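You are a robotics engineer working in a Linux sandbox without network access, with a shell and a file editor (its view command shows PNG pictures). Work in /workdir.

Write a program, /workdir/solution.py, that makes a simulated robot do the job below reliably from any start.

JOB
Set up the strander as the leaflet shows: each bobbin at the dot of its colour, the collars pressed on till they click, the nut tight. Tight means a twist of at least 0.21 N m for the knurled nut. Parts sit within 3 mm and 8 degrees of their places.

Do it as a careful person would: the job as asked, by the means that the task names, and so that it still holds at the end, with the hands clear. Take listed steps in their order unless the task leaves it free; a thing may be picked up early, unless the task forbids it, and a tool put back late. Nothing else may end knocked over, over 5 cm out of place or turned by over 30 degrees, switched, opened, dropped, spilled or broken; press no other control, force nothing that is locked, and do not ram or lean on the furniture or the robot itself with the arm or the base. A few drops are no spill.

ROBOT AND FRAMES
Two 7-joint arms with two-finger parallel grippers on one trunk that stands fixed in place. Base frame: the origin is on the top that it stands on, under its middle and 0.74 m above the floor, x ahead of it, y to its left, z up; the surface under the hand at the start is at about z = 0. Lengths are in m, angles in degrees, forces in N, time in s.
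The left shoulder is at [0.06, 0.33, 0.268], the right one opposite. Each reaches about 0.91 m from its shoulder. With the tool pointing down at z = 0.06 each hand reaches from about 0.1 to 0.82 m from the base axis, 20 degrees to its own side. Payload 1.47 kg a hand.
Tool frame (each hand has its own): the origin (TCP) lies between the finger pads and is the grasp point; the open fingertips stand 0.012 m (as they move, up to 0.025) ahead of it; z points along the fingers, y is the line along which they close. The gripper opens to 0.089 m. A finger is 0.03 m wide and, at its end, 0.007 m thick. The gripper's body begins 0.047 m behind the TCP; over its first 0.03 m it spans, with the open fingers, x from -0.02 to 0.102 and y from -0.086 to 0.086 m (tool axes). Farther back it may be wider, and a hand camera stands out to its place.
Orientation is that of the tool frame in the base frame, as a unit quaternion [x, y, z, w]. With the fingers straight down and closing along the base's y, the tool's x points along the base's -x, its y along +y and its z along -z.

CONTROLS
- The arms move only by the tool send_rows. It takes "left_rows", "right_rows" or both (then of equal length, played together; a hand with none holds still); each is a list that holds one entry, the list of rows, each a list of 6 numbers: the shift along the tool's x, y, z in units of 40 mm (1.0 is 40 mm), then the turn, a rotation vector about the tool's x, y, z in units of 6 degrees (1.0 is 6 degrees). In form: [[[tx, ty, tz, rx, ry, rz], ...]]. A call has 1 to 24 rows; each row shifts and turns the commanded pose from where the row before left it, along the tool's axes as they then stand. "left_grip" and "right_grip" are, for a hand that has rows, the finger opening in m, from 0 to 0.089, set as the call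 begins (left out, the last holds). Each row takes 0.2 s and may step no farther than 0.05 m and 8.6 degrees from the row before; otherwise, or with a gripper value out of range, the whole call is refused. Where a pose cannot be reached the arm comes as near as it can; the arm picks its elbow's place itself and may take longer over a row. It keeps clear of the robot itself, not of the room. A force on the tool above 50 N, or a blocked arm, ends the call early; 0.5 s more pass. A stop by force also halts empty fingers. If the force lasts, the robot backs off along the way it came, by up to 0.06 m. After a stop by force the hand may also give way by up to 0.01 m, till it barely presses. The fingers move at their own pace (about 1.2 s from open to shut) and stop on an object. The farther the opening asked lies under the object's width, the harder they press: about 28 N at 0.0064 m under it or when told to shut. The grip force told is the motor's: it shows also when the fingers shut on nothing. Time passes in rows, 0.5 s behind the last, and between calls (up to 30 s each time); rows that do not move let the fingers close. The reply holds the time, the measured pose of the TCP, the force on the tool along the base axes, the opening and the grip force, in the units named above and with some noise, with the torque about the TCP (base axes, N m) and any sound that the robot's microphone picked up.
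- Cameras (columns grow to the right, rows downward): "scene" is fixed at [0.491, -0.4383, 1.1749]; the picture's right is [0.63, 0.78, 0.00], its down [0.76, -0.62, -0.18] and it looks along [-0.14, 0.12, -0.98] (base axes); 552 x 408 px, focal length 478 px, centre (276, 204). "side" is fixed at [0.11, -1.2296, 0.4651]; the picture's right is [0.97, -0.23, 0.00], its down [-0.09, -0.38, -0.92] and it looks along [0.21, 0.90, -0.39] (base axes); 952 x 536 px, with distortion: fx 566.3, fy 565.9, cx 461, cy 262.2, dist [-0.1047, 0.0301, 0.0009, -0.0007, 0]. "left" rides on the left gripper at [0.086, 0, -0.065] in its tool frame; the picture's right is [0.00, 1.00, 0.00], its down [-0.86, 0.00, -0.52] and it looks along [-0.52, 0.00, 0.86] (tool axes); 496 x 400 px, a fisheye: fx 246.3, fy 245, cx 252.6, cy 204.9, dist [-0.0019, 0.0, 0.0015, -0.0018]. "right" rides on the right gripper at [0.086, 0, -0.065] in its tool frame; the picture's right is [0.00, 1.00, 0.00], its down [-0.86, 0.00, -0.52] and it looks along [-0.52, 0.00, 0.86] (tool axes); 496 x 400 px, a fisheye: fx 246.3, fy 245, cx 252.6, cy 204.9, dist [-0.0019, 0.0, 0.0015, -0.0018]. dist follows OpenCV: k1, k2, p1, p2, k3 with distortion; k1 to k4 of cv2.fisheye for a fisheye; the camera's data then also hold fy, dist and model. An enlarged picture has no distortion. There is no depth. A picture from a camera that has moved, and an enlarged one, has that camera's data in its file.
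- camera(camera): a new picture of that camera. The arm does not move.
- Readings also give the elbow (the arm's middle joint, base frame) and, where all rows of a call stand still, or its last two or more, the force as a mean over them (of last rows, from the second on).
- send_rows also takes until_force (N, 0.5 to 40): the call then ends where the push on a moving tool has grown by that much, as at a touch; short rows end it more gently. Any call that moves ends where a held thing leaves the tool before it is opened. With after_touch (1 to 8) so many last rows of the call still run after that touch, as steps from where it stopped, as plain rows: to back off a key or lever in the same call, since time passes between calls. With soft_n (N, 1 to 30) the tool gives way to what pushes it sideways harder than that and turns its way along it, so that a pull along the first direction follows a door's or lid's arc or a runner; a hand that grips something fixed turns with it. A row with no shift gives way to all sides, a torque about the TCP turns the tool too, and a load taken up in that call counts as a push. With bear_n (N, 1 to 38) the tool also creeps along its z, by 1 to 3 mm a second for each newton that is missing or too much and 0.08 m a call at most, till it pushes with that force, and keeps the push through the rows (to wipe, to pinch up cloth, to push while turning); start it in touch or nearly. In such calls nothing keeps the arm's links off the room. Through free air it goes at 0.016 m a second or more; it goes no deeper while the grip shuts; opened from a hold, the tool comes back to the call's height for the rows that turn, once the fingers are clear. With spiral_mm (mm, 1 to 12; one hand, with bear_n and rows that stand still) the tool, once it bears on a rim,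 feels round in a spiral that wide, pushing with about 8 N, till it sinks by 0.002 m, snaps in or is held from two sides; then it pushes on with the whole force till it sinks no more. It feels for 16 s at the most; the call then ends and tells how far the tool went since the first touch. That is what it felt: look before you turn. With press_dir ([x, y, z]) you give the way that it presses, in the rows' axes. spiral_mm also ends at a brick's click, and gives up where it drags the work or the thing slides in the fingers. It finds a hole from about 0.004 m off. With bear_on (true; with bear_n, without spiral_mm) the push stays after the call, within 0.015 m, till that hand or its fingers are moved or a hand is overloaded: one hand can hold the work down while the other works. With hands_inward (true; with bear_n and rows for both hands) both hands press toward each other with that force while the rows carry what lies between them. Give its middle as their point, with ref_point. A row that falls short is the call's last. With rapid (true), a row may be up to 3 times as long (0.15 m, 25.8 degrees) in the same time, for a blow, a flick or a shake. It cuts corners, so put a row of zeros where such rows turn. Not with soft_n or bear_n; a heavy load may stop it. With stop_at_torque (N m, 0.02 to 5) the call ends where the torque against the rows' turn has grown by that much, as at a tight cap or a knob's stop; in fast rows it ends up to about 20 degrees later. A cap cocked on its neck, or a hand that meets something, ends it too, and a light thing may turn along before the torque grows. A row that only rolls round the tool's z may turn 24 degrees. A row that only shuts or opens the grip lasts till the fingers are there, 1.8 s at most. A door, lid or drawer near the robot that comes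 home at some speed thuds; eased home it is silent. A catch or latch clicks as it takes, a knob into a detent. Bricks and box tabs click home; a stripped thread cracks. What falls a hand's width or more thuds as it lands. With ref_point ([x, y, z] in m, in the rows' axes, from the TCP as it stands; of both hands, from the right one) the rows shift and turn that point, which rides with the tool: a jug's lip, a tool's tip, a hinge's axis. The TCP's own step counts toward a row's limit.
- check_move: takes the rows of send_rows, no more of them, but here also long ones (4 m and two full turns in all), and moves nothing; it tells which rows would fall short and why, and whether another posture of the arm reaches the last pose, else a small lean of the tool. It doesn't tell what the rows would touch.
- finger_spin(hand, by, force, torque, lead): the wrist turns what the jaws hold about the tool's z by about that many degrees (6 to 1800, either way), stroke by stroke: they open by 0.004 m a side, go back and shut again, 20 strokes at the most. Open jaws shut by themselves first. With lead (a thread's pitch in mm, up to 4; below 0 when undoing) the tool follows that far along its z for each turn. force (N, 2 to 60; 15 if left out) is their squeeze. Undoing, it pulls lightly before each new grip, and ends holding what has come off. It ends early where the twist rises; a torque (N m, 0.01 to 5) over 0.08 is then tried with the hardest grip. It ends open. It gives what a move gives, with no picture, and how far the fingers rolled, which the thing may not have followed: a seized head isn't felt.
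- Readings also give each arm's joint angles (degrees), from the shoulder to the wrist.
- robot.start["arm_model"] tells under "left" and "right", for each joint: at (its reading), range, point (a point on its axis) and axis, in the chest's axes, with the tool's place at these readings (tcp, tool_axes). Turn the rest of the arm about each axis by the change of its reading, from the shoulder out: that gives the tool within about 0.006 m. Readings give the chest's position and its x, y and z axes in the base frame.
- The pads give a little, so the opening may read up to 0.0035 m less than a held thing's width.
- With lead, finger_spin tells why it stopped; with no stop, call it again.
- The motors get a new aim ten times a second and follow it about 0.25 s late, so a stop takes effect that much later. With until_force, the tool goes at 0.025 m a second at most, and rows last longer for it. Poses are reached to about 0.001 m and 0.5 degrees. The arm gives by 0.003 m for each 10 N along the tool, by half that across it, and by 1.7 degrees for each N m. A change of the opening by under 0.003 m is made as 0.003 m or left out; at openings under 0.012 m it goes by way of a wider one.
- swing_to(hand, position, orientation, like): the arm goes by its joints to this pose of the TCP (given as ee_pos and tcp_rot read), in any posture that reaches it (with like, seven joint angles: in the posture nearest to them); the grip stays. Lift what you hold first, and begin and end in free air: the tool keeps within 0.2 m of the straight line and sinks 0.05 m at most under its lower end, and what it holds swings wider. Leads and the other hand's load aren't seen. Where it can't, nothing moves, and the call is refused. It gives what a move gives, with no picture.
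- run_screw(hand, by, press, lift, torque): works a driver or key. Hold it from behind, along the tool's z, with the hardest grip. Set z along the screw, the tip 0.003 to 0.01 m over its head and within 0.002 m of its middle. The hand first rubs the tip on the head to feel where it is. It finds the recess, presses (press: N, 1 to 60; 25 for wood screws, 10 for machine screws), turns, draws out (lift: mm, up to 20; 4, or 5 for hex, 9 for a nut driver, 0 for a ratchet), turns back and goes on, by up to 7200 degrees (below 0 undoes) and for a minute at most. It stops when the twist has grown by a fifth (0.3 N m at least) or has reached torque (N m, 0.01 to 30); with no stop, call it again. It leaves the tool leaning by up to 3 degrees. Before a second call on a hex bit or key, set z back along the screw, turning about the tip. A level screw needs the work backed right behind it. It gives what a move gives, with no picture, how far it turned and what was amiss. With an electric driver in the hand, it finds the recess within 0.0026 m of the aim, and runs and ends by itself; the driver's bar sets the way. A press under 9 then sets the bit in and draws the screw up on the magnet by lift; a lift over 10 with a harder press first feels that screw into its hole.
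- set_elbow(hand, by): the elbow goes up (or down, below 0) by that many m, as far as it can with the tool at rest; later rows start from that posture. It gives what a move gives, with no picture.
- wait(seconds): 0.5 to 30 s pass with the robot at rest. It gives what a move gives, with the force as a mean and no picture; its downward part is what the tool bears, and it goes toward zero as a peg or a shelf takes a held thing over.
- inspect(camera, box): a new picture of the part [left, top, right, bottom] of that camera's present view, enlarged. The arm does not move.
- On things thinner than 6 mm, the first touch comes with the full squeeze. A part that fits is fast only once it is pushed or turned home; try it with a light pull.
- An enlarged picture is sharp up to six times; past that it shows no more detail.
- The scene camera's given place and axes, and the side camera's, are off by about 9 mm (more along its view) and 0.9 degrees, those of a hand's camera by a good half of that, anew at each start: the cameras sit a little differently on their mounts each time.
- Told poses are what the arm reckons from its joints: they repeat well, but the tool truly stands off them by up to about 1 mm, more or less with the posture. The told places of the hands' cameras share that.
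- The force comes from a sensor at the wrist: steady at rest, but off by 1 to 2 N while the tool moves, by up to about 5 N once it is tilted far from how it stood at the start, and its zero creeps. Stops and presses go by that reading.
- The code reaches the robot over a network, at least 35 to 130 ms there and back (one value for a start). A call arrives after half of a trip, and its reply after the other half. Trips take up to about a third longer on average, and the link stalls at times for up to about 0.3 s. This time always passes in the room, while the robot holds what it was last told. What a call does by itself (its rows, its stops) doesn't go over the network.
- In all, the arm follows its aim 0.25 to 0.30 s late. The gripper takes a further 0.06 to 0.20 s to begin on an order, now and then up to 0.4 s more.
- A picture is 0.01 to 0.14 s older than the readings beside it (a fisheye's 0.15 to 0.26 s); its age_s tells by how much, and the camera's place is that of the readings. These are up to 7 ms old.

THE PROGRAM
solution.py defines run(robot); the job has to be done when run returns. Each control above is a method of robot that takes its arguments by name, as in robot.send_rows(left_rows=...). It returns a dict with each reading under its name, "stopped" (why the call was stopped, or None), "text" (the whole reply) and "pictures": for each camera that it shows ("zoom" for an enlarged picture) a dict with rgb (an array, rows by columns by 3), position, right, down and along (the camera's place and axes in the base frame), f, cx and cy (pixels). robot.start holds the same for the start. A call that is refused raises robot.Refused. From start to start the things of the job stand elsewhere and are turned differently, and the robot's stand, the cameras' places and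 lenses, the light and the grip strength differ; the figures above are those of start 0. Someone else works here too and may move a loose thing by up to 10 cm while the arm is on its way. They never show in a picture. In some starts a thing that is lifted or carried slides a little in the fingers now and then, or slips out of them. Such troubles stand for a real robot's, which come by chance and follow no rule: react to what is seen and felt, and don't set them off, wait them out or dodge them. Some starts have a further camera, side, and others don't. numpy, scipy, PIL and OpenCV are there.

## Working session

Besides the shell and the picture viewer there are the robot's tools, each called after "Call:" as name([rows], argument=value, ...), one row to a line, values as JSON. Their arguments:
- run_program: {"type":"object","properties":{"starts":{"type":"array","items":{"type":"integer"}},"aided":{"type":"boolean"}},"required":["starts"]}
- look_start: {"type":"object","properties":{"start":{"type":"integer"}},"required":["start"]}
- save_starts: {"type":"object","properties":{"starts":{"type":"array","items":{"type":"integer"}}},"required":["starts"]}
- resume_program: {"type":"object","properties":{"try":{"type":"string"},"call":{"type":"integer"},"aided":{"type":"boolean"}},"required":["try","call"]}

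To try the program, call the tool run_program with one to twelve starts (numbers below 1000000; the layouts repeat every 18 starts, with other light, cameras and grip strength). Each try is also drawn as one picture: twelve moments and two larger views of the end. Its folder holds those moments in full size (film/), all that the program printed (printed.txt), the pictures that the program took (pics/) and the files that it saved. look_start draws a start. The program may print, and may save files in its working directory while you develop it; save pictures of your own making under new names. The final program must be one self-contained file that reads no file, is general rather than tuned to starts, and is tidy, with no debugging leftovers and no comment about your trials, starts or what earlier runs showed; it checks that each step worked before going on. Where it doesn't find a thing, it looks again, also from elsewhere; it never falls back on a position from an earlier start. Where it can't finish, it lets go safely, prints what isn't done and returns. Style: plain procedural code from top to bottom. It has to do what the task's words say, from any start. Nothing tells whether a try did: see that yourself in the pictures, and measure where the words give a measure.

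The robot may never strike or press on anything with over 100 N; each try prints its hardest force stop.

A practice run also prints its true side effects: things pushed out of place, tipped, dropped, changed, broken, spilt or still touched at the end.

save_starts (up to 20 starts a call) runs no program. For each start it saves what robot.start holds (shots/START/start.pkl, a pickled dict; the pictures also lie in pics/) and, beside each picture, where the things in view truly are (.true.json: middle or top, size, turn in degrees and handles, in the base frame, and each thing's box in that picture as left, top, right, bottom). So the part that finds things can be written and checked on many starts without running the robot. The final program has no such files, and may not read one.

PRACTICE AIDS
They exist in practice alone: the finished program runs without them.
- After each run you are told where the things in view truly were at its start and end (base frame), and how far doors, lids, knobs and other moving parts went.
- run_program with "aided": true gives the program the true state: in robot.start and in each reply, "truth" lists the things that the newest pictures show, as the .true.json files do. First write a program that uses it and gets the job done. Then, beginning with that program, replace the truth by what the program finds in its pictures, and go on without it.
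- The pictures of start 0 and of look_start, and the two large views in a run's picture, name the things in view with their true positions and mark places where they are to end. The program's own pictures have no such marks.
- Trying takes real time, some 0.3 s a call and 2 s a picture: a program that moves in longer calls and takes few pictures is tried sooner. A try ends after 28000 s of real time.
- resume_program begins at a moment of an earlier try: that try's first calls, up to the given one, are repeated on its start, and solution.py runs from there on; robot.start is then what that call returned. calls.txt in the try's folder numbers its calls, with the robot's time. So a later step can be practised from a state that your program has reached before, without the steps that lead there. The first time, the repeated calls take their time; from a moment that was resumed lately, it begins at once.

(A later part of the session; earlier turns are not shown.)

View /workdir/pics/m.png

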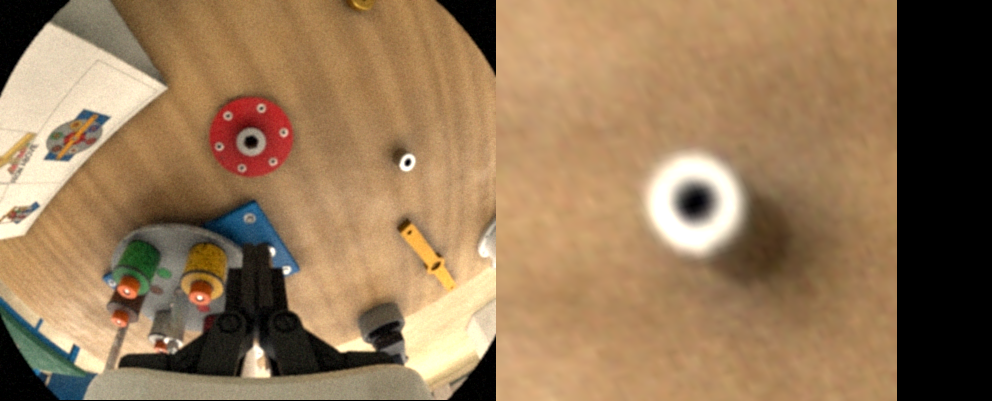

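```bash
cd /workdir; wc -l src/*.py; cat src/a_head.py; cat src/b_see.py
```

```text
  153 src/a_head.py
  197 src/b_see.py
  313 src/c_room.py
  337 src/d_plan.py
  164 src/e_learn.py
  536 src/f_work.py
 1700 total
"""Set up the strander: bobbins, collars, lay plate, knurled nut, die bridge, closing die.

The hand cameras are calibrated on the strander's dots. Parts are found by colour and measured by
their outlines, on the bench, in the fingers and on their seats. Grasps and paths are chosen on a
height map of the bench.

Lengths are in m, angles in degrees. A stance is [x, y, z, heading, lean] of the tool: heading is
the bearing of its camera side, lean tips the fingers toward that side. A frame is (origin, axes).
"""
import contextlib
import itertools
from types import SimpleNamespace

import cv2
import numpy as np
from scipy.optimize import least_squares, linear_sum_assignment
from scipy.spatial.transform import Rotation

HANDS = ("left", "right")
UP = np.array([0.0, 0.0, 1.0])
STILL = [0.0] * 6

# The arms
UPPER_ARM, FOREARM, FOREARM_KINK, WRIST_OFFSET, TOOL_LENGTH = 0.2977, 0.351, 0.226, 0.076, 0.247
SHORTEST_SPANS, LONGEST_SPAN, LEAST_BEND, WIDEST_TWIST = (0.11, 0.17), 0.643, 0.15, 155
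CAMERA_AT = np.array([0.086, 0.0, -0.065])
SIDEWAYS_GIVE, PARKED_RADIUS, MOTOR_RADIUS, SHOULDER_RADIUS, SHOULDER_Z = 0.0002, 0.145, 0.065, 0.135, 0.17
CARRY_Z, PARK_Z, UPRIGHT_ARM_REACH = 0.062, 0.36, 0.472
BULGES = (0, -0.05, 0.05, -0.1, 0.1, -0.2, 0.2)
LEANS, STEEPEST_SEATING, RELAY_PRICE = (-42, -30, -20, -10, 0, 10, 20, 30, 42, 55), 20, 4
MOST_SETBACKS = 5
SIDE_LEANS = (-40, -32, -25, -10, 0, 10, 25, 50, 58, 65)

# Views of the dots, as the wrist's twist, distance, slant from the tool's axis and shift sideways
CALIBRATION_VIEWS = ((0, 0.36, 15, 0), (70, 0.24, 0, 0.09), (140, 0.2, 25, 0), (60, 0.33, 35, -0.08),
                     (-60, 0.3, 32, 0.08), (-135, 0.2, 22, 0), (-60, 0.24, 0, -0.09))

# The height maps
MAP_STEP, MAP_CELLS, MARGINS = 0.002, 1200, (0.002, 0.006, 0.02)

# The strander and the leaflet
DISC_RADIUS, DISC_Z, DOT_RING, SPINDLE_RING, POST_OFFSET = 0.12, 0.038, 0.046, 0.0875, 0.138
BASE_HALF, BASE_Z = (0.159, 0.069), 0.012
BOARD_WIDTH, BOARD_RUN, BOARD_RISE, BOARD_FOOT = 0.42, 0.149, 0.26, 0.185
THREAD_PITCH_MM, THREAD_TRAVEL, NUT_TORQUE = 1.25, 0.0075, 0.32

# The parts. width: between the pads; tips: fingertips over the part's foot; entry and seat: the foot's height where it
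# meets the strander and where it rests; rims: (radius, height) of the circles seen from above; barrels: (radius, from
# height, to height) of what is seen from the side, from the foot up.
KINDS = {
    "bobbin": SimpleNamespace(
        radius=0.026, height=0.050, width=0.052, tips=0.018, entry=0.105, seat=0.040, symmetry=24,
        rims=[(0.0133, 0.05), (0.0233, 0.05)],
        barrels=[(0.026, 0.0, 0.003), (0.0247, 0.003, 0.047), (0.026, 0.047, 0.05)]),
    "collar": SimpleNamespace(
        radius=0.012, height=0.016, width=0.024, tips=0.004, entry=0.105, seat=0.091, symmetry=24,
        rims=[(0.0047, 0.016), (0.011, 0.016), (0.012, 0.015)], barrels=[(0.012, 0.0, 0.016)]),
    "plate": SimpleNamespace(
        radius=0.046, height=0.018, width=0.029, tips=0.008, entry=0.163, seat=0.125, symmetry=6,
        rims=[(0.015, 0.018), (0.046, 0.005)], barrels=[(0.046, 0.0, 0.005)]),
    "nut": SimpleNamespace(
        radius=0.014, height=0.021, width=0.028, tips=0.007, entry=0.163, seat=0.1505, symmetry=24,
        rims=[(0.0046, 0.021), (0.0131, 0.021), (0.014, 0.02)], barrels=[(0.012, 0.0, 0.008), (0.014, 0.008, 0.021)]),
    "bridge": SimpleNamespace(
        radius=0.021, height=0.015, width=0.042, tips=0.003, entry=0.207, seat=0.185, symmetry=2,
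        rims=[(0.01235, 0.015)], barrels=[]),
    "die": SimpleNamespace(
        radius=0.012, height=0.021, width=0.024, tips=0.011, entry=0.200, seat=0.192, symmetry=24,
        rims=[(0.0059, 0.0205), (0.0107, 0.021), (0.012, 0.0195)], barrels=[(0.012, 0.0, 0.021)]),
}
BRIDGE_HALF_LENGTH, EYELET_RING = 0.15, 0.036
UPRIGHT, LYING, UPSIDE_DOWN = 0, 90, 180

# Colours in a picture that is balanced on the bench's wood
COLOURS = {
    "wood": (160, 120, 75), "paper": (228, 212, 188), "base": (30, 95, 135), "disc": (147, 133, 116),
    "collar": (211, 102, 44), "plate": (163, 37, 33), "nut": (142, 107, 43), "bridge": (219, 154, 35),
    "die": (147, 133, 116), "red": (178, 51, 47), "blue": (58, 82, 143), "yellow": (228, 173, 40),
    "green": (62, 134, 69), "brown": (114, 72, 51), "white": (232, 215, 191),
}
BOBBIN_COLOURS = ("red", "blue", "yellow", "green", "brown", "white")

job = SimpleNamespace()


class Setback(Exception):
    """A step did not work out."""


# ---------------------------------------------------------------- geometry

def wrap(angle, period=360):
    return (angle + period / 2) % period - period / 2


def bearing(vector):
    return np.degrees(np.arctan2(vector[..., 1], vector[..., 0]))


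def level(angle):
    """Level unit vectors at these bearings."""
    angle = np.radians(angle)
    return np.stack([np.cos(angle), np.sin(angle), np.zeros_like(angle)], -1)


def yawed(angle):
    """Upright axes whose x has this bearing."""
    x = level(angle)
    return np.stack([x, np.cross(UP, x), np.broadcast_to(UP, x.shape)], -1)


def tool_axes(heading, lean):
    ahead, lean = level(heading), np.radians(lean)[..., None]
    x = ahead * np.cos(lean) + UP * np.sin(lean)
    z = ahead * np.sin(lean) - UP * np.cos(lean)
    return np.stack([x, np.cross(z, x), z], -1)


def frame_of(stance):
    return stance[..., :3], tool_axes(stance[..., 3], stance[..., 4])


def stance_of(frame):
    position, axes = frame
    lean = np.degrees(np.arctan2(axes[2, 0], -axes[2, 2]))
    return np.r_[position, bearing(axes[:, 1]) + 90, lean]


def placed(points, frame):
    """Points given in a frame, or in each of many, in the base frame."""
    origin, axes = frame
    return origin[..., None, :] + points @ np.swapaxes(axes, -1, -2)


def length(vectors):
    return np.linalg.norm(vectors, axis=-1)


def square_to(axis, vector):
    """The unit vector along the part of a vector that is square to a unit axis."""
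    vector = vector - axis * (axis * vector).sum(-1, keepdims=True)
    return vector / length(vector)[..., None]


def apart(a, b):
    """Level distance."""
    return length(np.asarray(a)[..., :2] - np.asarray(b)[..., :2])


def grid(*ranges):
    return np.stack(np.meshgrid(*ranges, indexing="ij"), -1).reshape(-1, len(ranges)).astype(float)


# ---------------------------------------------------------------- pictures

def as_view(camera, picture):
    """A picture with its colours balanced and its camera's place corrected."""
    u, _, vt = np.linalg.svd(np.column_stack([picture["right"], picture["down"], picture["along"]]))
    view = SimpleNamespace(
        camera=camera, told=(np.asarray(picture["position"], float), u @ vt),
        focal=np.array([picture["f"], picture.get("fy", picture["f"])]),
        centre=np.array([picture["cx"], picture["cy"]]),
        fisheye=picture["dist"] if picture.get("model") == "fisheye" else None,
        image=np.asarray(picture["rgb"], np.float32) * job.gain.get(camera, np.float32(1)))
    return mounted(view, job.mount.get(camera, np.zeros(6)))


def mounted(view, mount):
    position, axes = view.told
    view.position = position + axes @ mount[:3]
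    view.axes = axes @ Rotation.from_rotvec(mount[3:]).as_matrix()
    return view


def project(view, points):
    rays = (points - view.position) @ view.axes
    if view.fisheye is None:
        scale = 1 / np.maximum(rays[..., 2], 1e-4)
    else:
        off_axis = np.hypot(rays[..., 0], rays[..., 1]) + 1e-9
        angle = np.arctan2(off_axis, rays[..., 2])
        bent = angle * np.polyval([*view.fisheye[::-1], 1], np.minimum(angle, 1.3) ** 2)
        scale = bent / off_axis
    return view.centre + view.focal * rays[..., :2] * scale[..., None]


def sample(image, pixels):
    pixels = pixels.astype(np.float32)
    return cv2.remap(image, pixels[..., 0], pixels[..., 1], cv2.INTER_LINEAR, borderMode=cv2.BORDER_REPLICATE)


def in_sight(view, points, pixels):
    """Which points lie in the picture and, for a hand camera, clear of its fingers and rim."""
    rows, columns = view.image.shape[:2]
    inside = (pixels > 1).all(-1) & (pixels < (columns - 2, rows - 2)).all(-1)
    if view.camera in HANDS:
        rays = (points - view.position) @ view.axes
        inside &= (rays[..., 1] < 0.13 * rays[..., 2]) & (rays[..., 2] > 0.55 * length(rays))
    return inside


def flatten(view, centre, z, half, step):
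    """The level plane at this height as the view shows it: image, points and what is in sight."""
    ticks = np.arange(-half, half + step / 2, step)
    points = np.stack(np.broadcast_arrays(centre[0] + ticks, centre[1] + ticks[:, None], z), -1)
    pixels = project(view, points)
    return sample(view.image, pixels), points, in_sight(view, points, pixels)


def tint(colours):
    """Colours as a point of the colour wheel, which glare leaves alone, and the white that is in them."""
    red, green, blue = np.moveaxis(np.asarray(colours, np.float32), -1, 0)
    return np.stack([red - (green + blue) / 2, 0.866 * (green - blue), np.minimum(np.minimum(red, green), blue)], -1)


def lightness(tints):
    return np.hypot(tints[..., 0], tints[..., 1]) + tints[..., 2]


def likeness(tints, colour, slack=1.0):
    """From 0 to 1, how much each pixel looks like this colour."""
    x, y, white = tint(COLOURS[colour])
    strength = np.hypot(x, y)
    paler = (strength - (tints[..., 0] * x + tints[..., 1] * y) / strength) / (6 + 0.2 * strength)
    off_hue = (tints[..., 1] * x - tints[..., 0] * y) / strength / (3.5 + 0.025 * strength)
    return np.exp(-0.5 * (paler ** 2 + off_hue ** 2 + ((tints[..., 2] - white - 15) / 55) ** 2) / slack ** 2)


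def oddness(image, seen, window):
    """From 0 to 1, how much each pixel's hue stands out from the ground round it, be that in light or in shade."""
    hues = np.log(image + 8)
    hues = np.uint8(np.clip(128 + 100 * (hues - hues.mean(-1, keepdims=True)), 0, 255))
    hues[~seen] = np.median(hues[seen], 0) if seen.any() else 0
    return np.clip(length(np.float32(hues) - cv2.medianBlur(hues, window)) / 15 - 0.5, 0, 1) * seen


def zone_mean(values, zone):
    return cv2.filter2D(values.astype(np.float32), -1, (zone / zone.sum()).astype(np.float32))


def ring(inner, outer, step):
    ticks = np.arange(-np.ceil(outer / step), np.ceil(outer / step) + 1) * step
    radius = np.hypot(ticks, ticks[:, None])
    return (radius >= inner) & (radius <= outer)


def balance(camera, picture):
    """The gain that gives the bench, the warmest of the large surfaces, its usual colour in this camera."""
    image, _, seen = flatten(as_view(camera, picture), (0.3, picture["position"][1] / 2), 0.0, 0.4, 0.008)
    colours = image[seen & (image.max(-1) > 40)]
    if len(colours) < 500:
        raise Setback(f"the {camera} camera does not see the bench")
    hues = -np.diff(np.log(colours + 1))
    wood = np.argsort(-hues.sum(1))[len(hues) // 12:len(hues) // 4]
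    for _ in range(2):
        wood = length(hues - np.median(hues[wood], 0)) < 0.14
    return np.float32(COLOURS["wood"] / np.median(colours[wood], 0))


def best_guess(score, start, spread, rounds=12):
    """Maximise score(guesses, progress) by drawing guesses ever closer round the best ones."""
    random = np.random.default_rng(0)
    mean, shape = np.array(start, float), np.diag(np.square(spread))
    count = 60 + 12 * np.count_nonzero(spread) ** 2
    for progress in np.linspace(0, 1, rounds):
        guesses = random.multivariate_normal(mean, shape, count * (4 if progress == 0 else 1))
        guesses[0] = mean
        best = guesses[np.argsort(-score(guesses, progress))[:count // 10]]
        mean = best.mean(0)
        shape = 1.3 * np.cov(best.T) + 0.08 * shape
    return mean


def circle(radius, z, bearings, centre=0.0):
    """Points of a circle, each with its tangent."""
    return np.stack([centre + radius * level(bearings) + z * UP, level(bearings + 90)], 1)


def segment(start, end, count):
    """Points of a straight line, each with its tangent."""
    span = np.subtract(end, start)
    return np.stack([np.linspace(start, end, count), np.tile(span / length(span), (count, 1))], 1)


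def outline(kind, toward):
    """The edges of an upright part that a camera at this bearing in the part's frame sees."""
    shape, around = KINDS[kind], np.arange(0, 360, 7.5)
    edges = [circle(radius, z, around) for radius, z in shape.rims]
    if kind == "bridge":
        flanks = np.r_[np.arange(45, 136, 7.5), np.arange(225, 316, 7.5)]
        edges.append(circle(shape.radius, shape.height, flanks))
        for end, side in itertools.product((-1, 1), (-0.012, 0.012)):
            edges.append(segment((0.022 * end, side, shape.height), (0.14 * end, side, shape.height), 24))
    else:
        edges.append(circle(shape.barrels[0][0], 0.0, toward + np.arange(-55, 56, 5)))
    if kind == "plate":
        edges += [circle(0.0043, 0.006, around[::4], EYELET_RING * level(angle)) for angle in range(0, 360, 60)]
    return np.concatenate(edges)


def whole_outline(kind, eye):
    """The edges of a round part, whichever way up it is, as seen from this point of its own frame."""
    shape, toward, around = KINDS[kind], bearing(eye), np.arange(0, 360, 15)
    edges, slant = [], (eye[2] - shape.height / 2) / length(eye)
    for radius, z in shape.rims[:2] if abs(slant) > 0.25 else []:
        underside = (min(radius, shape.barrels[0][0]), shape.height - z)
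        edges.append(circle(*((radius, z) if slant > 0 else underside), around))
    for radius, low, high in shape.barrels:
        half = np.degrees(np.arccos(min(radius / length(eye[:2]), 0.9)))
        edges += [circle(radius, z, toward + np.linspace(-half, half, 18)) for z in (low, high)]
        for flank in radius * level(toward + np.array([-half, half])):
            edges.append(segment(flank + low * UP, flank + high * UP, int(24 * (high - low) / shape.height) + 2))
    return np.concatenate(edges)


def steps_across(view, edges, frames, blur, reach):
    """How much the picture changes across each point of these edges, for each frame."""
    on_edge = project(view, placed(edges[:, 0], frames))
    along = project(view, placed(edges[:, 0] + 1e-4 * edges[:, 1], frames)) - on_edge
    across = along[..., ::-1] * (1, -1) * (reach / length(along))[..., None]
    image = cv2.GaussianBlur(view.image, (0, 0), blur)
    return length(sample(image, on_edge + across) - sample(image, on_edge - across))


def fit_outline(view, edges, frames_for, start, spread, pull=0.0):
    """The parameters that lay these edges on the picture's, and the share of edges that was found.

    frames_for turns rows of parameters into frames; pull draws the parameters toward start.
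    """
    points = placed(edges[:, 0], frames_for(np.array([start], float)))[0]
    pixels = project(view, points)
    edges = edges[(pixels > 3).all(-1) & (pixels < np.array(view.image.shape[1::-1]) - 4).all(-1)]
    if len(edges) < 12:
        return np.array(start, float), 0.0
    coarsest = max(1.0, 0.3 * spread[0] * view.focal[0] / length(points.mean(0) - view.position))

    def score(guesses, progress):
        blur = coarsest ** max(0.0, 1 - 1.4 * progress)
        drift = (((guesses - start) / np.maximum(spread, 1e-6)) ** 2).sum(1)
        return np.log1p(steps_across(view, edges, frames_for(guesses), blur, blur) / 8).mean(1) - pull * drift

    best = best_guess(score, start, spread)
    return best, float((steps_across(view, edges, frames_for(best[None]), 1, 1) > 7).mean())


def upright_frames(guesses):
    """Frames for rows of [x, y, z, yaw]."""
    return guesses[:, :3], yawed(guesses[:, 3])
```

```bash
cd /workdir; cat src/c_room.py
```

```text
# ---------------------------------------------------------------- what stands on the bench

def column(centre, radius, top):
    """An upright body, as its ground plan and its height."""
    return centre[:2] + radius * level(np.arange(0, 360, 10))[:, :2], top


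def block(centre, yaw, along, across, top):
    corners = np.array([[along[i], across[j], 0] for i, j in ((0, 0), (1, 0), (1, 1), (0, 1))])
    return centre[:2] + (corners @ yawed(yaw).T)[:, :2], top


def spindle(number):
    return job.strander.centre + SPINDLE_RING * level(job.strander.yaw + 30 + 60 * number)


def part_frames(part, places=None):
    """The part's own frame, or what it would be at rows of [x, y, z, yaw]."""
    shape, places = KINDS[part.kind], np.r_[part.foot, part.yaw] if places is None else places
    axes = yawed(places[..., 3]) @ Rotation.from_euler("y", part.pitch, degrees=True).as_matrix()
    middle = places[..., :3] + UP * stature(part) / 2
    return middle - axes[..., 2] * shape.height / 2, axes


def stature(part):
    return 2 * KINDS[part.kind].radius if part.pitch == LYING else KINDS[part.kind].height


def part_bodies(part):
    shape, z = KINDS[part.kind], part.foot[2]
    if part.pitch == LYING:
        ends, sides = np.outer((shape.height / 2, shape.radius), (-1, 1))
        return [block(part.foot, part.yaw, ends, sides, z + stature(part))]
    if part.kind == "plate":
        return [column(part.foot, shape.radius, z + 0.007), column(part.foot, 0.015, z + shape.height)]
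    bodies = [column(part.foot, shape.radius, z + shape.height)]
    if part.kind == "bridge":
        ends = (-BRIDGE_HALF_LENGTH, BRIDGE_HALF_LENGTH)
        bodies.append(block(part.foot, part.yaw, ends, (-0.012, 0.012), z + shape.height))
    return bodies


def floor_at(points):
    """The height of the flat ground under these points: the disc, the strander's base or the bench."""
    local = np.abs((points - job.strander.centre) @ yawed(job.strander.yaw))[..., :2]
    return np.select([length(local) < DISC_RADIUS, (local < BASE_HALF).all(-1)], [DISC_Z, BASE_Z], 0.0)


def fixed_bodies():
    """The strander with what is on it, the leaflet, and the robot's feet."""
    centre, yaw = job.strander.centre, job.strander.yaw
    bodies = [block(centre, yaw, *np.outer(BASE_HALF, (-1, 1)), BASE_Z), column(centre, DISC_RADIUS, DISC_Z),
              column(centre, 0.012, 0.125), column(centre, 0.008, 0.163)]
    bolts = placed(grid((-0.145, 0.145), (-0.055, 0.055), [0]), (centre, yawed(yaw)))
    bodies += [column(bolt, 0.006, 0.018) for bolt in bolts]
    bodies += [column(spindle(number), 0.006, 0.105) for number in range(6)]
    bodies += [column(centre + side * POST_OFFSET * level(yaw), 0.008, 0.207) for side in (-1, 1)]
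    for part in job.seated:
        bodies += part_bodies(part)
    foot, facing, sides = job.leaflet.foot, job.leaflet.yaw, (-BOARD_WIDTH / 2, BOARD_WIDTH / 2)
    for share in np.arange(0, 1, 1 / 16):
        depth = (share * BOARD_RUN - 0.003, BOARD_FOOT)
        bodies.append(block(foot, facing, depth, sides, (share + 1 / 16) * BOARD_RISE))
    for shoulder in job.shoulder.values():
        bodies += [column(shoulder, 0.066, 0.015), column(shoulder, 0.052, 0.33)]
    return bodies + [column(np.zeros(3), 0.052, 0.06), block(np.zeros(3), 0, (-0.12, 0.05), (-0.03, 0.03), 0.12),
                     column(np.array([-0.04, 0]), 0.03, 2.0)]


def hide(seen, view, points, bodies, margin=0.004):
    """Clear in the mask of a flattened view what these bodies cover."""
    corner, step, z = points[0, 0, :2], points[0, 1, 0] - points[0, 0, 0], points[0, 0, 2]
    covered = np.zeros(seen.shape, np.uint8)
    for plan, top in bodies:
        if top > z:
            stretch = (view.position[2] - z) / max(view.position[2] - top, 0.02)
            plan = np.r_[plan, view.position[:2] + (plan - view.position[:2]) * stretch]
        elif top < z - 0.012:
            continue
        cv2.fillConvexPoly(covered, cv2.convexHull(np.int32((plan - corner) / step + 0.5)), 1)
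    seen &= cv2.dilate(covered, np.uint8(ring(0, margin, step))) == 0


# ---------------------------------------------------------------- finding things

def strander_in(view):
    """(score, centre, yaw) of the best match for a grey disc between two blue wings."""
    step = 0.004
    image, points, seen = flatten(view, (0.4, 0.0), 0.03, 0.6, step)
    tints = tint(image)
    grey = zone_mean(likeness(tints, "disc", 1.5) * seen, ring(0, 0.115, step))
    blue = likeness(tints, "base", 2) * seen
    beyond = ring(0.125, 0.18, step)
    offsets = grid(*[(np.arange(len(beyond)) - len(beyond) // 2) * step] * 2)[:, ::-1]
    best = (0.0, None, None)
    for yaw in range(0, 180, 4):
        wings = (np.abs(offsets @ yawed(yaw)[:2, :2]) < (0.16, 0.07)).all(1).reshape(beyond.shape) & beyond
        score = grey * zone_mean(blue, wings)
        if score.max() > best[0]:
            best = (float(score.max()), points.reshape(-1, 3)[score.argmax()] * (1, 1, 0), yaw)
    return best


def dot_places(centre, yaw):
    return centre + DOT_RING * level(yaw + 30 + 60 * np.arange(6)) + DISC_Z * UP


def dots_in(view):
    """The dots that this view shows, as (number, pixel, colour)."""
    around = np.arange(0, 360, 10)
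    one_dot = np.concatenate([circle(radius, 0, around) for radius in (0.0102, 0.0114)])
    disc = np.concatenate([circle(0.0105, DISC_Z, around[::2], place * (1, 1, 0)) for place in dot_places(0, 0)]
                          + [circle(DISC_RADIUS, DISC_Z, around)])
    start = np.r_[job.strander.centre, job.strander.yaw]
    rough, _ = fit_outline(view, disc, upright_frames, start, (0.008, 0.008, 0.004, 2))
    dots = []
    for number, place in enumerate(dot_places(rough[:3], rough[3])):
        fine, share = fit_outline(view, one_dot, upright_frames, np.r_[place, 0], (0.001, 0.001, 0.0005, 0))
        image, _, seen = flatten(view, fine, fine[2], 0.005, 0.001)
        if share > 0.9 and seen.all():
            dots.append((number, project(view, fine[:3]), np.median(image.reshape(-1, 3), 0)))
    return dots


def find_leaflet(views):
    """Fit the leaning board, which stands along one side of the strander, to the paper; tell if it fits."""
    def on_board(sideways, upward):
        return np.array([(share * BOARD_RUN, y, share * BOARD_RISE + 0.003) for y, share in grid(sideways, upward)])

    edge = BOARD_WIDTH / 2
    across, rising = np.linspace(-edge + 0.01, edge - 0.01, 14), np.linspace(0.03, 0.9, 7)
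    inside = np.r_[on_board(across, [0.02, 0.06]), on_board([-edge + 0.005, edge - 0.005], rising),
                   on_board(across[1::3], rising[1:])]
    outside = np.r_[on_board([-edge - 0.008, edge + 0.008], rising), grid([-0.008, -0.02], across, [0])]
    points = np.r_[inside, outside]
    weights = np.r_[np.ones(len(inside)), np.full(len(outside), -1.5)]
    papers = [likeness(tint(view.image), "paper") for view in views]

    def score(guesses, progress):
        places = placed(points, (guesses * (1, 1, 0), yawed(guesses[:, 2])))
        total = 0.0
        for view, paper in zip(views, papers):
            pixels = project(view, places)
            found = sample(cv2.GaussianBlur(paper, (0, 0), 4 - 3 * progress), pixels)
            total = total + ((found - 0.25) * in_sight(view, places, pixels)) @ weights
        return total

    sides = job.strander.yaw + np.array([90, -90])
    guesses = [best_guess(score, np.r_[(job.strander.centre + 0.2 * level(side))[:2], side], (0.04, 0.04, 8))
               for side in sides]
    scores = score(np.array(guesses), 1.0)
    x, y, yaw = guesses[scores.argmax()]
    job.leaflet = SimpleNamespace(foot=np.array([x, y, 0.0]), yaw=yaw)
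    job.wall_yaw = sides[scores.argmax()]
    return scores.max() > 8


def note_bench(view):
    """Add the bare wood in this view to the map of the bench."""
    image, points, seen = flatten(view, (0.4, 0.0), 0.0, 1.0, 0.01)
    wood = np.uint8(seen & (likeness(tint(image), "wood", 1.3) > 0.4))
    job.bench_points = points
    job.bench = job.bench | cv2.morphologyEx(wood, cv2.MORPH_OPEN, np.ones((3, 3), np.uint8))


def on_bench(points):
    """Which points lie over the bench and clear of its edges."""
    whole = cv2.morphologyEx(job.bench, cv2.MORPH_CLOSE, np.uint8(ring(0, 0.05, 0.01)))
    cells = np.clip(np.int32((points - job.bench_points[0, 0]) / 0.01 + 0.5), 0, len(whole) - 1)
    return cv2.erode(whole, np.uint8(ring(0, 0.02, 0.01)))[cells[..., 1], cells[..., 0]] > 0


def wall_body():
    """The wall stands behind the leaflet, where the bench ends."""
    centre, backward = job.strander.centre, level(job.wall_yaw)
    plan, _ = block(job.leaflet.foot, job.leaflet.yaw, (0, BOARD_FOOT), (-BOARD_WIDTH / 2, BOARD_WIDTH / 2), 0)
    behind = ((plan - centre[:2]) @ backward[:2]).max()
    bench = (job.bench_points[job.bench > 0] - centre) @ backward
    while np.count_nonzero(np.abs(bench - behind - 0.015) < 0.005) > 12:
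        behind += 0.005
    return block(centre, job.wall_yaw, (behind, 2.0), (-2.0, 2.0), 2.0)


def new_part(kind, foot, yaw=0.0, colour=None, pitch=UPRIGHT):
    """A part: foot is the point under its middle, and the top of a lying one points along its yaw."""
    return SimpleNamespace(kind=kind, colour=colour, foot=np.array(foot, float), yaw=float(yaw), pitch=pitch,
                           place=None, setbacks=0)


def name_of(part):
    return f"{part.colour} {part.kind}" if part.colour else part.kind


def is_round(part):
    return KINDS[part.kind].symmetry == 24


def same_place(part, another):
    return part.kind == another.kind and apart(part.foot, another.foot) < 1.8 * KINDS[part.kind].radius


def peaks(score, points, least, spacing):
    """The points where the score is highest in its surroundings, the best first."""
    score = score.copy()
    while score.max() > least:
        point = points.reshape(-1, 3)[score.argmax()]
        score[apart(points, point) < spacing] = 0
        yield point


def parts_in(view, centre, half):
    """The upright loose parts in a square of the bench, and a test for whether a part would show."""
    step, bodies, found = 0.0015, fixed_bodies(), []
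    layers = {}
    for z in (0.05, 0.018):
        image, points, seen = flatten(view, centre, z, half, step)
        hide(seen, view, points, bodies)
        seen &= apart(points, view.position) < 1.25 * (view.position[2] - z)
        layers[z] = (tint(image), points, seen)

    tints, points, seen = layers[0.05]
    core = zone_mean(np.clip((115 - lightness(tints)) / 30, 0, 1) * seen, ring(0, 0.011, step))
    for colour in BOBBIN_COLOURS:
        face = zone_mean(likeness(tints, colour, 1.3) * seen, ring(0.0155, 0.0215, step))
        for point in peaks(face * core, points, 0.55, 0.05):
            found.append(new_part("bobbin", point * (1, 1, 0), colour=colour))

    tints, points, seen = layers[0.018]
    free = seen.copy()
    hide(free, view, points, [body for part in found for body in part_bodies(part)], 0.002)
    yellow = free & (likeness(tints, "bridge", 1.3) > 0.3)
    light = np.log(lightness(tints) + 10)
    boss = ring(0.014, 0.02, step)
    hole = zone_mean(light, boss) - zone_mean(light, ring(0, 0.01, step))
    for point in peaks(zone_mean(yellow, boss) ** 2 * np.tanh(hole / 0.2), points, 0.5, 0.16):
        bar = points[yellow & (np.abs(apart(points, point) - 0.06) < 0.03)] - point
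        along = level(2 * bearing(bar)).sum(0)
        if length(along) * step ** 2 > 0.0012:
            found.append(new_part("bridge", point * (1, 1, 0), bearing(along) / 2))
    for point in peaks(zone_mean(likeness(tints, "plate", 1.3) * free, ring(0.017, 0.042, step)), points, 0.45, 0.09):
        found.append(new_part("plate", (point + (point - view.position) * 0.013 / view.position[2]) * (1, 1, 0)))
    hide(free, view, points, [body for part in found for body in part_bodies(part)], 0.002)
    wood = zone_mean(likeness(tints, "wood", 2), ring(0.018, 0.026, step))
    for kind, slack, contrast in (("collar", 1.3, 0.3), ("nut", 1.0, 0.4), ("die", 1.3, 1.0)):
        face = ring(0.0065, KINDS[kind].radius - 0.0015, step)
        hole = zone_mean(light, face) - zone_mean(light, ring(0, 0.003, step))
        score = zone_mean(likeness(tints, kind, slack) * free, face)
        score *= np.tanh(hole / contrast) * np.clip(wood / 0.35, 0, 1)
        found += [new_part(kind, point * (1, 1, 0)) for point in peaks(score, points, 0.4, 0.022)]

    def would_show(part):
        _, points, seen = layers[0.05 if part.kind == "bobbin" else 0.018]
        plan = np.concatenate([plan for plan, _ in part_bodies(part)])
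        cells = np.int32((plan - points[0, 0, :2]) / step + 0.5)
        shown = seen if part.kind == "bobbin" else free
        return (cells >= 0).all() and (cells < len(seen)).all() and shown[cells[:, 1], cells[:, 0]].all()

    return found, would_show


def fit_part(view, part, spread):
    """[x, y, z, yaw] of an upright part near where it is expected, and the share of its edges that shows."""
    yaw = part.yaw
    if part.kind == "plate":
        image, points, _ = flatten(view, part.foot, part.foot[2] + 0.006, 0.042, 0.001)
        eyelets = (np.abs(apart(points, part.foot) - EYELET_RING) < 0.005) * np.maximum(tint(image)[..., 2] - 110, 0)
        yaw = bearing((eyelets[..., None] * level(6 * bearing(points - part.foot))).sum((0, 1))) / 6
    edges = outline(part.kind, bearing(view.position - part.foot) - yaw)
    spread = (*spread, {"plate": 2, "bridge": 1}.get(part.kind, 0))
    return fit_outline(view, edges, upright_frames, np.r_[part.foot, yaw], spread)


def fit_pose(view, part, spread):
    """How sharply a round part's edges show, and the part, moved to fit the picture the same way up."""
    origin, axes = part_frames(part)
    edges, start = whole_outline(part.kind, (view.position - origin) @ axes), np.r_[part.foot, part.yaw]
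    spread = (spread, spread, 0, 5000 * spread * (part.pitch == LYING))
    fit, _ = fit_outline(view, edges, lambda places: part_frames(part, places), start, spread, 0.02)
    narrow, wide = (steps_across(view, edges, part_frames(part, fit[None]), 1, reach) for reach in (1, 4))
    sureness = np.tanh(np.maximum(narrow - wide / 4, 0) / 5).mean()
    return sureness, new_part(part.kind, fit[:3], fit[3], part.colour, part.pitch)


def pose_in(view, part):
    """How sure it is, and how a round part stands or lies near where it is thought to be."""
    radius, step = KINDS[part.kind].radius, 0.001
    image, points, _ = flatten(view, part.foot, part.foot[2] + radius, radius + 0.018, step)
    odd = zone_mean(oddness(image, np.ones(image.shape[:2], bool), 255), ring(0, 1.2 * radius, step))
    odd[apart(points, part.foot) > 0.009] = -1
    middle = np.r_[points[odd >= odd.max() - 0.02].mean(0)[:2], part.foot[2]]
    poses = [(0, UPRIGHT)] + [(yaw, LYING) for yaw in range(0, 180, 30)]
    if part.kind == "nut":
        poses += [(yaw + 180, pitch or UPSIDE_DOWN) for yaw, pitch in poses]
    rough = [fit_pose(view, new_part(part.kind, foot, yaw, part.colour, pitch), 0.002)
             for foot in (part.foot, middle) for yaw, pitch in poses]
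    return max((fit_pose(view, guess, 0.0006) for _, guess in rough), key=lambda fit: fit[0])


def strays_in(view, centre, wanted):
    """Patches of a part's colour that nothing known explains, on the bench or on the strander, the likeliest first."""
    radius, step, scores, places = KINDS[wanted.kind].radius, 0.002, [], []
    colour, patch = wanted.colour or wanted.kind, ring(0, radius, step)
    bodies = fixed_bodies() + [body for part in job.loose for body in part_bodies(part)]
    for floor in (0.0, BASE_Z, DISC_Z):
        image, points, seen = flatten(view, centre, floor + radius, 0.22, step)
        hide(seen, view, points, [body for body in bodies if floor < body[1] < 1], 0.003)
        seen &= (floor_at(points) == floor) & (on_bench(points) | (floor > 0))
        odd = oddness(image, seen, 3 * len(patch))
        tinged = zone_mean(odd * likeness(tint(image), colour, 2), patch)
        scores.append(zone_mean(odd, patch) * np.clip(tinged / 0.2, 0, 1 + tinged))
        places.append(points - radius * UP)
    return [new_part(wanted.kind, foot, 0, wanted.colour, LYING)
            for foot in peaks(np.array(scores), np.array(places), 0.45, 2.5 * radius)]
```

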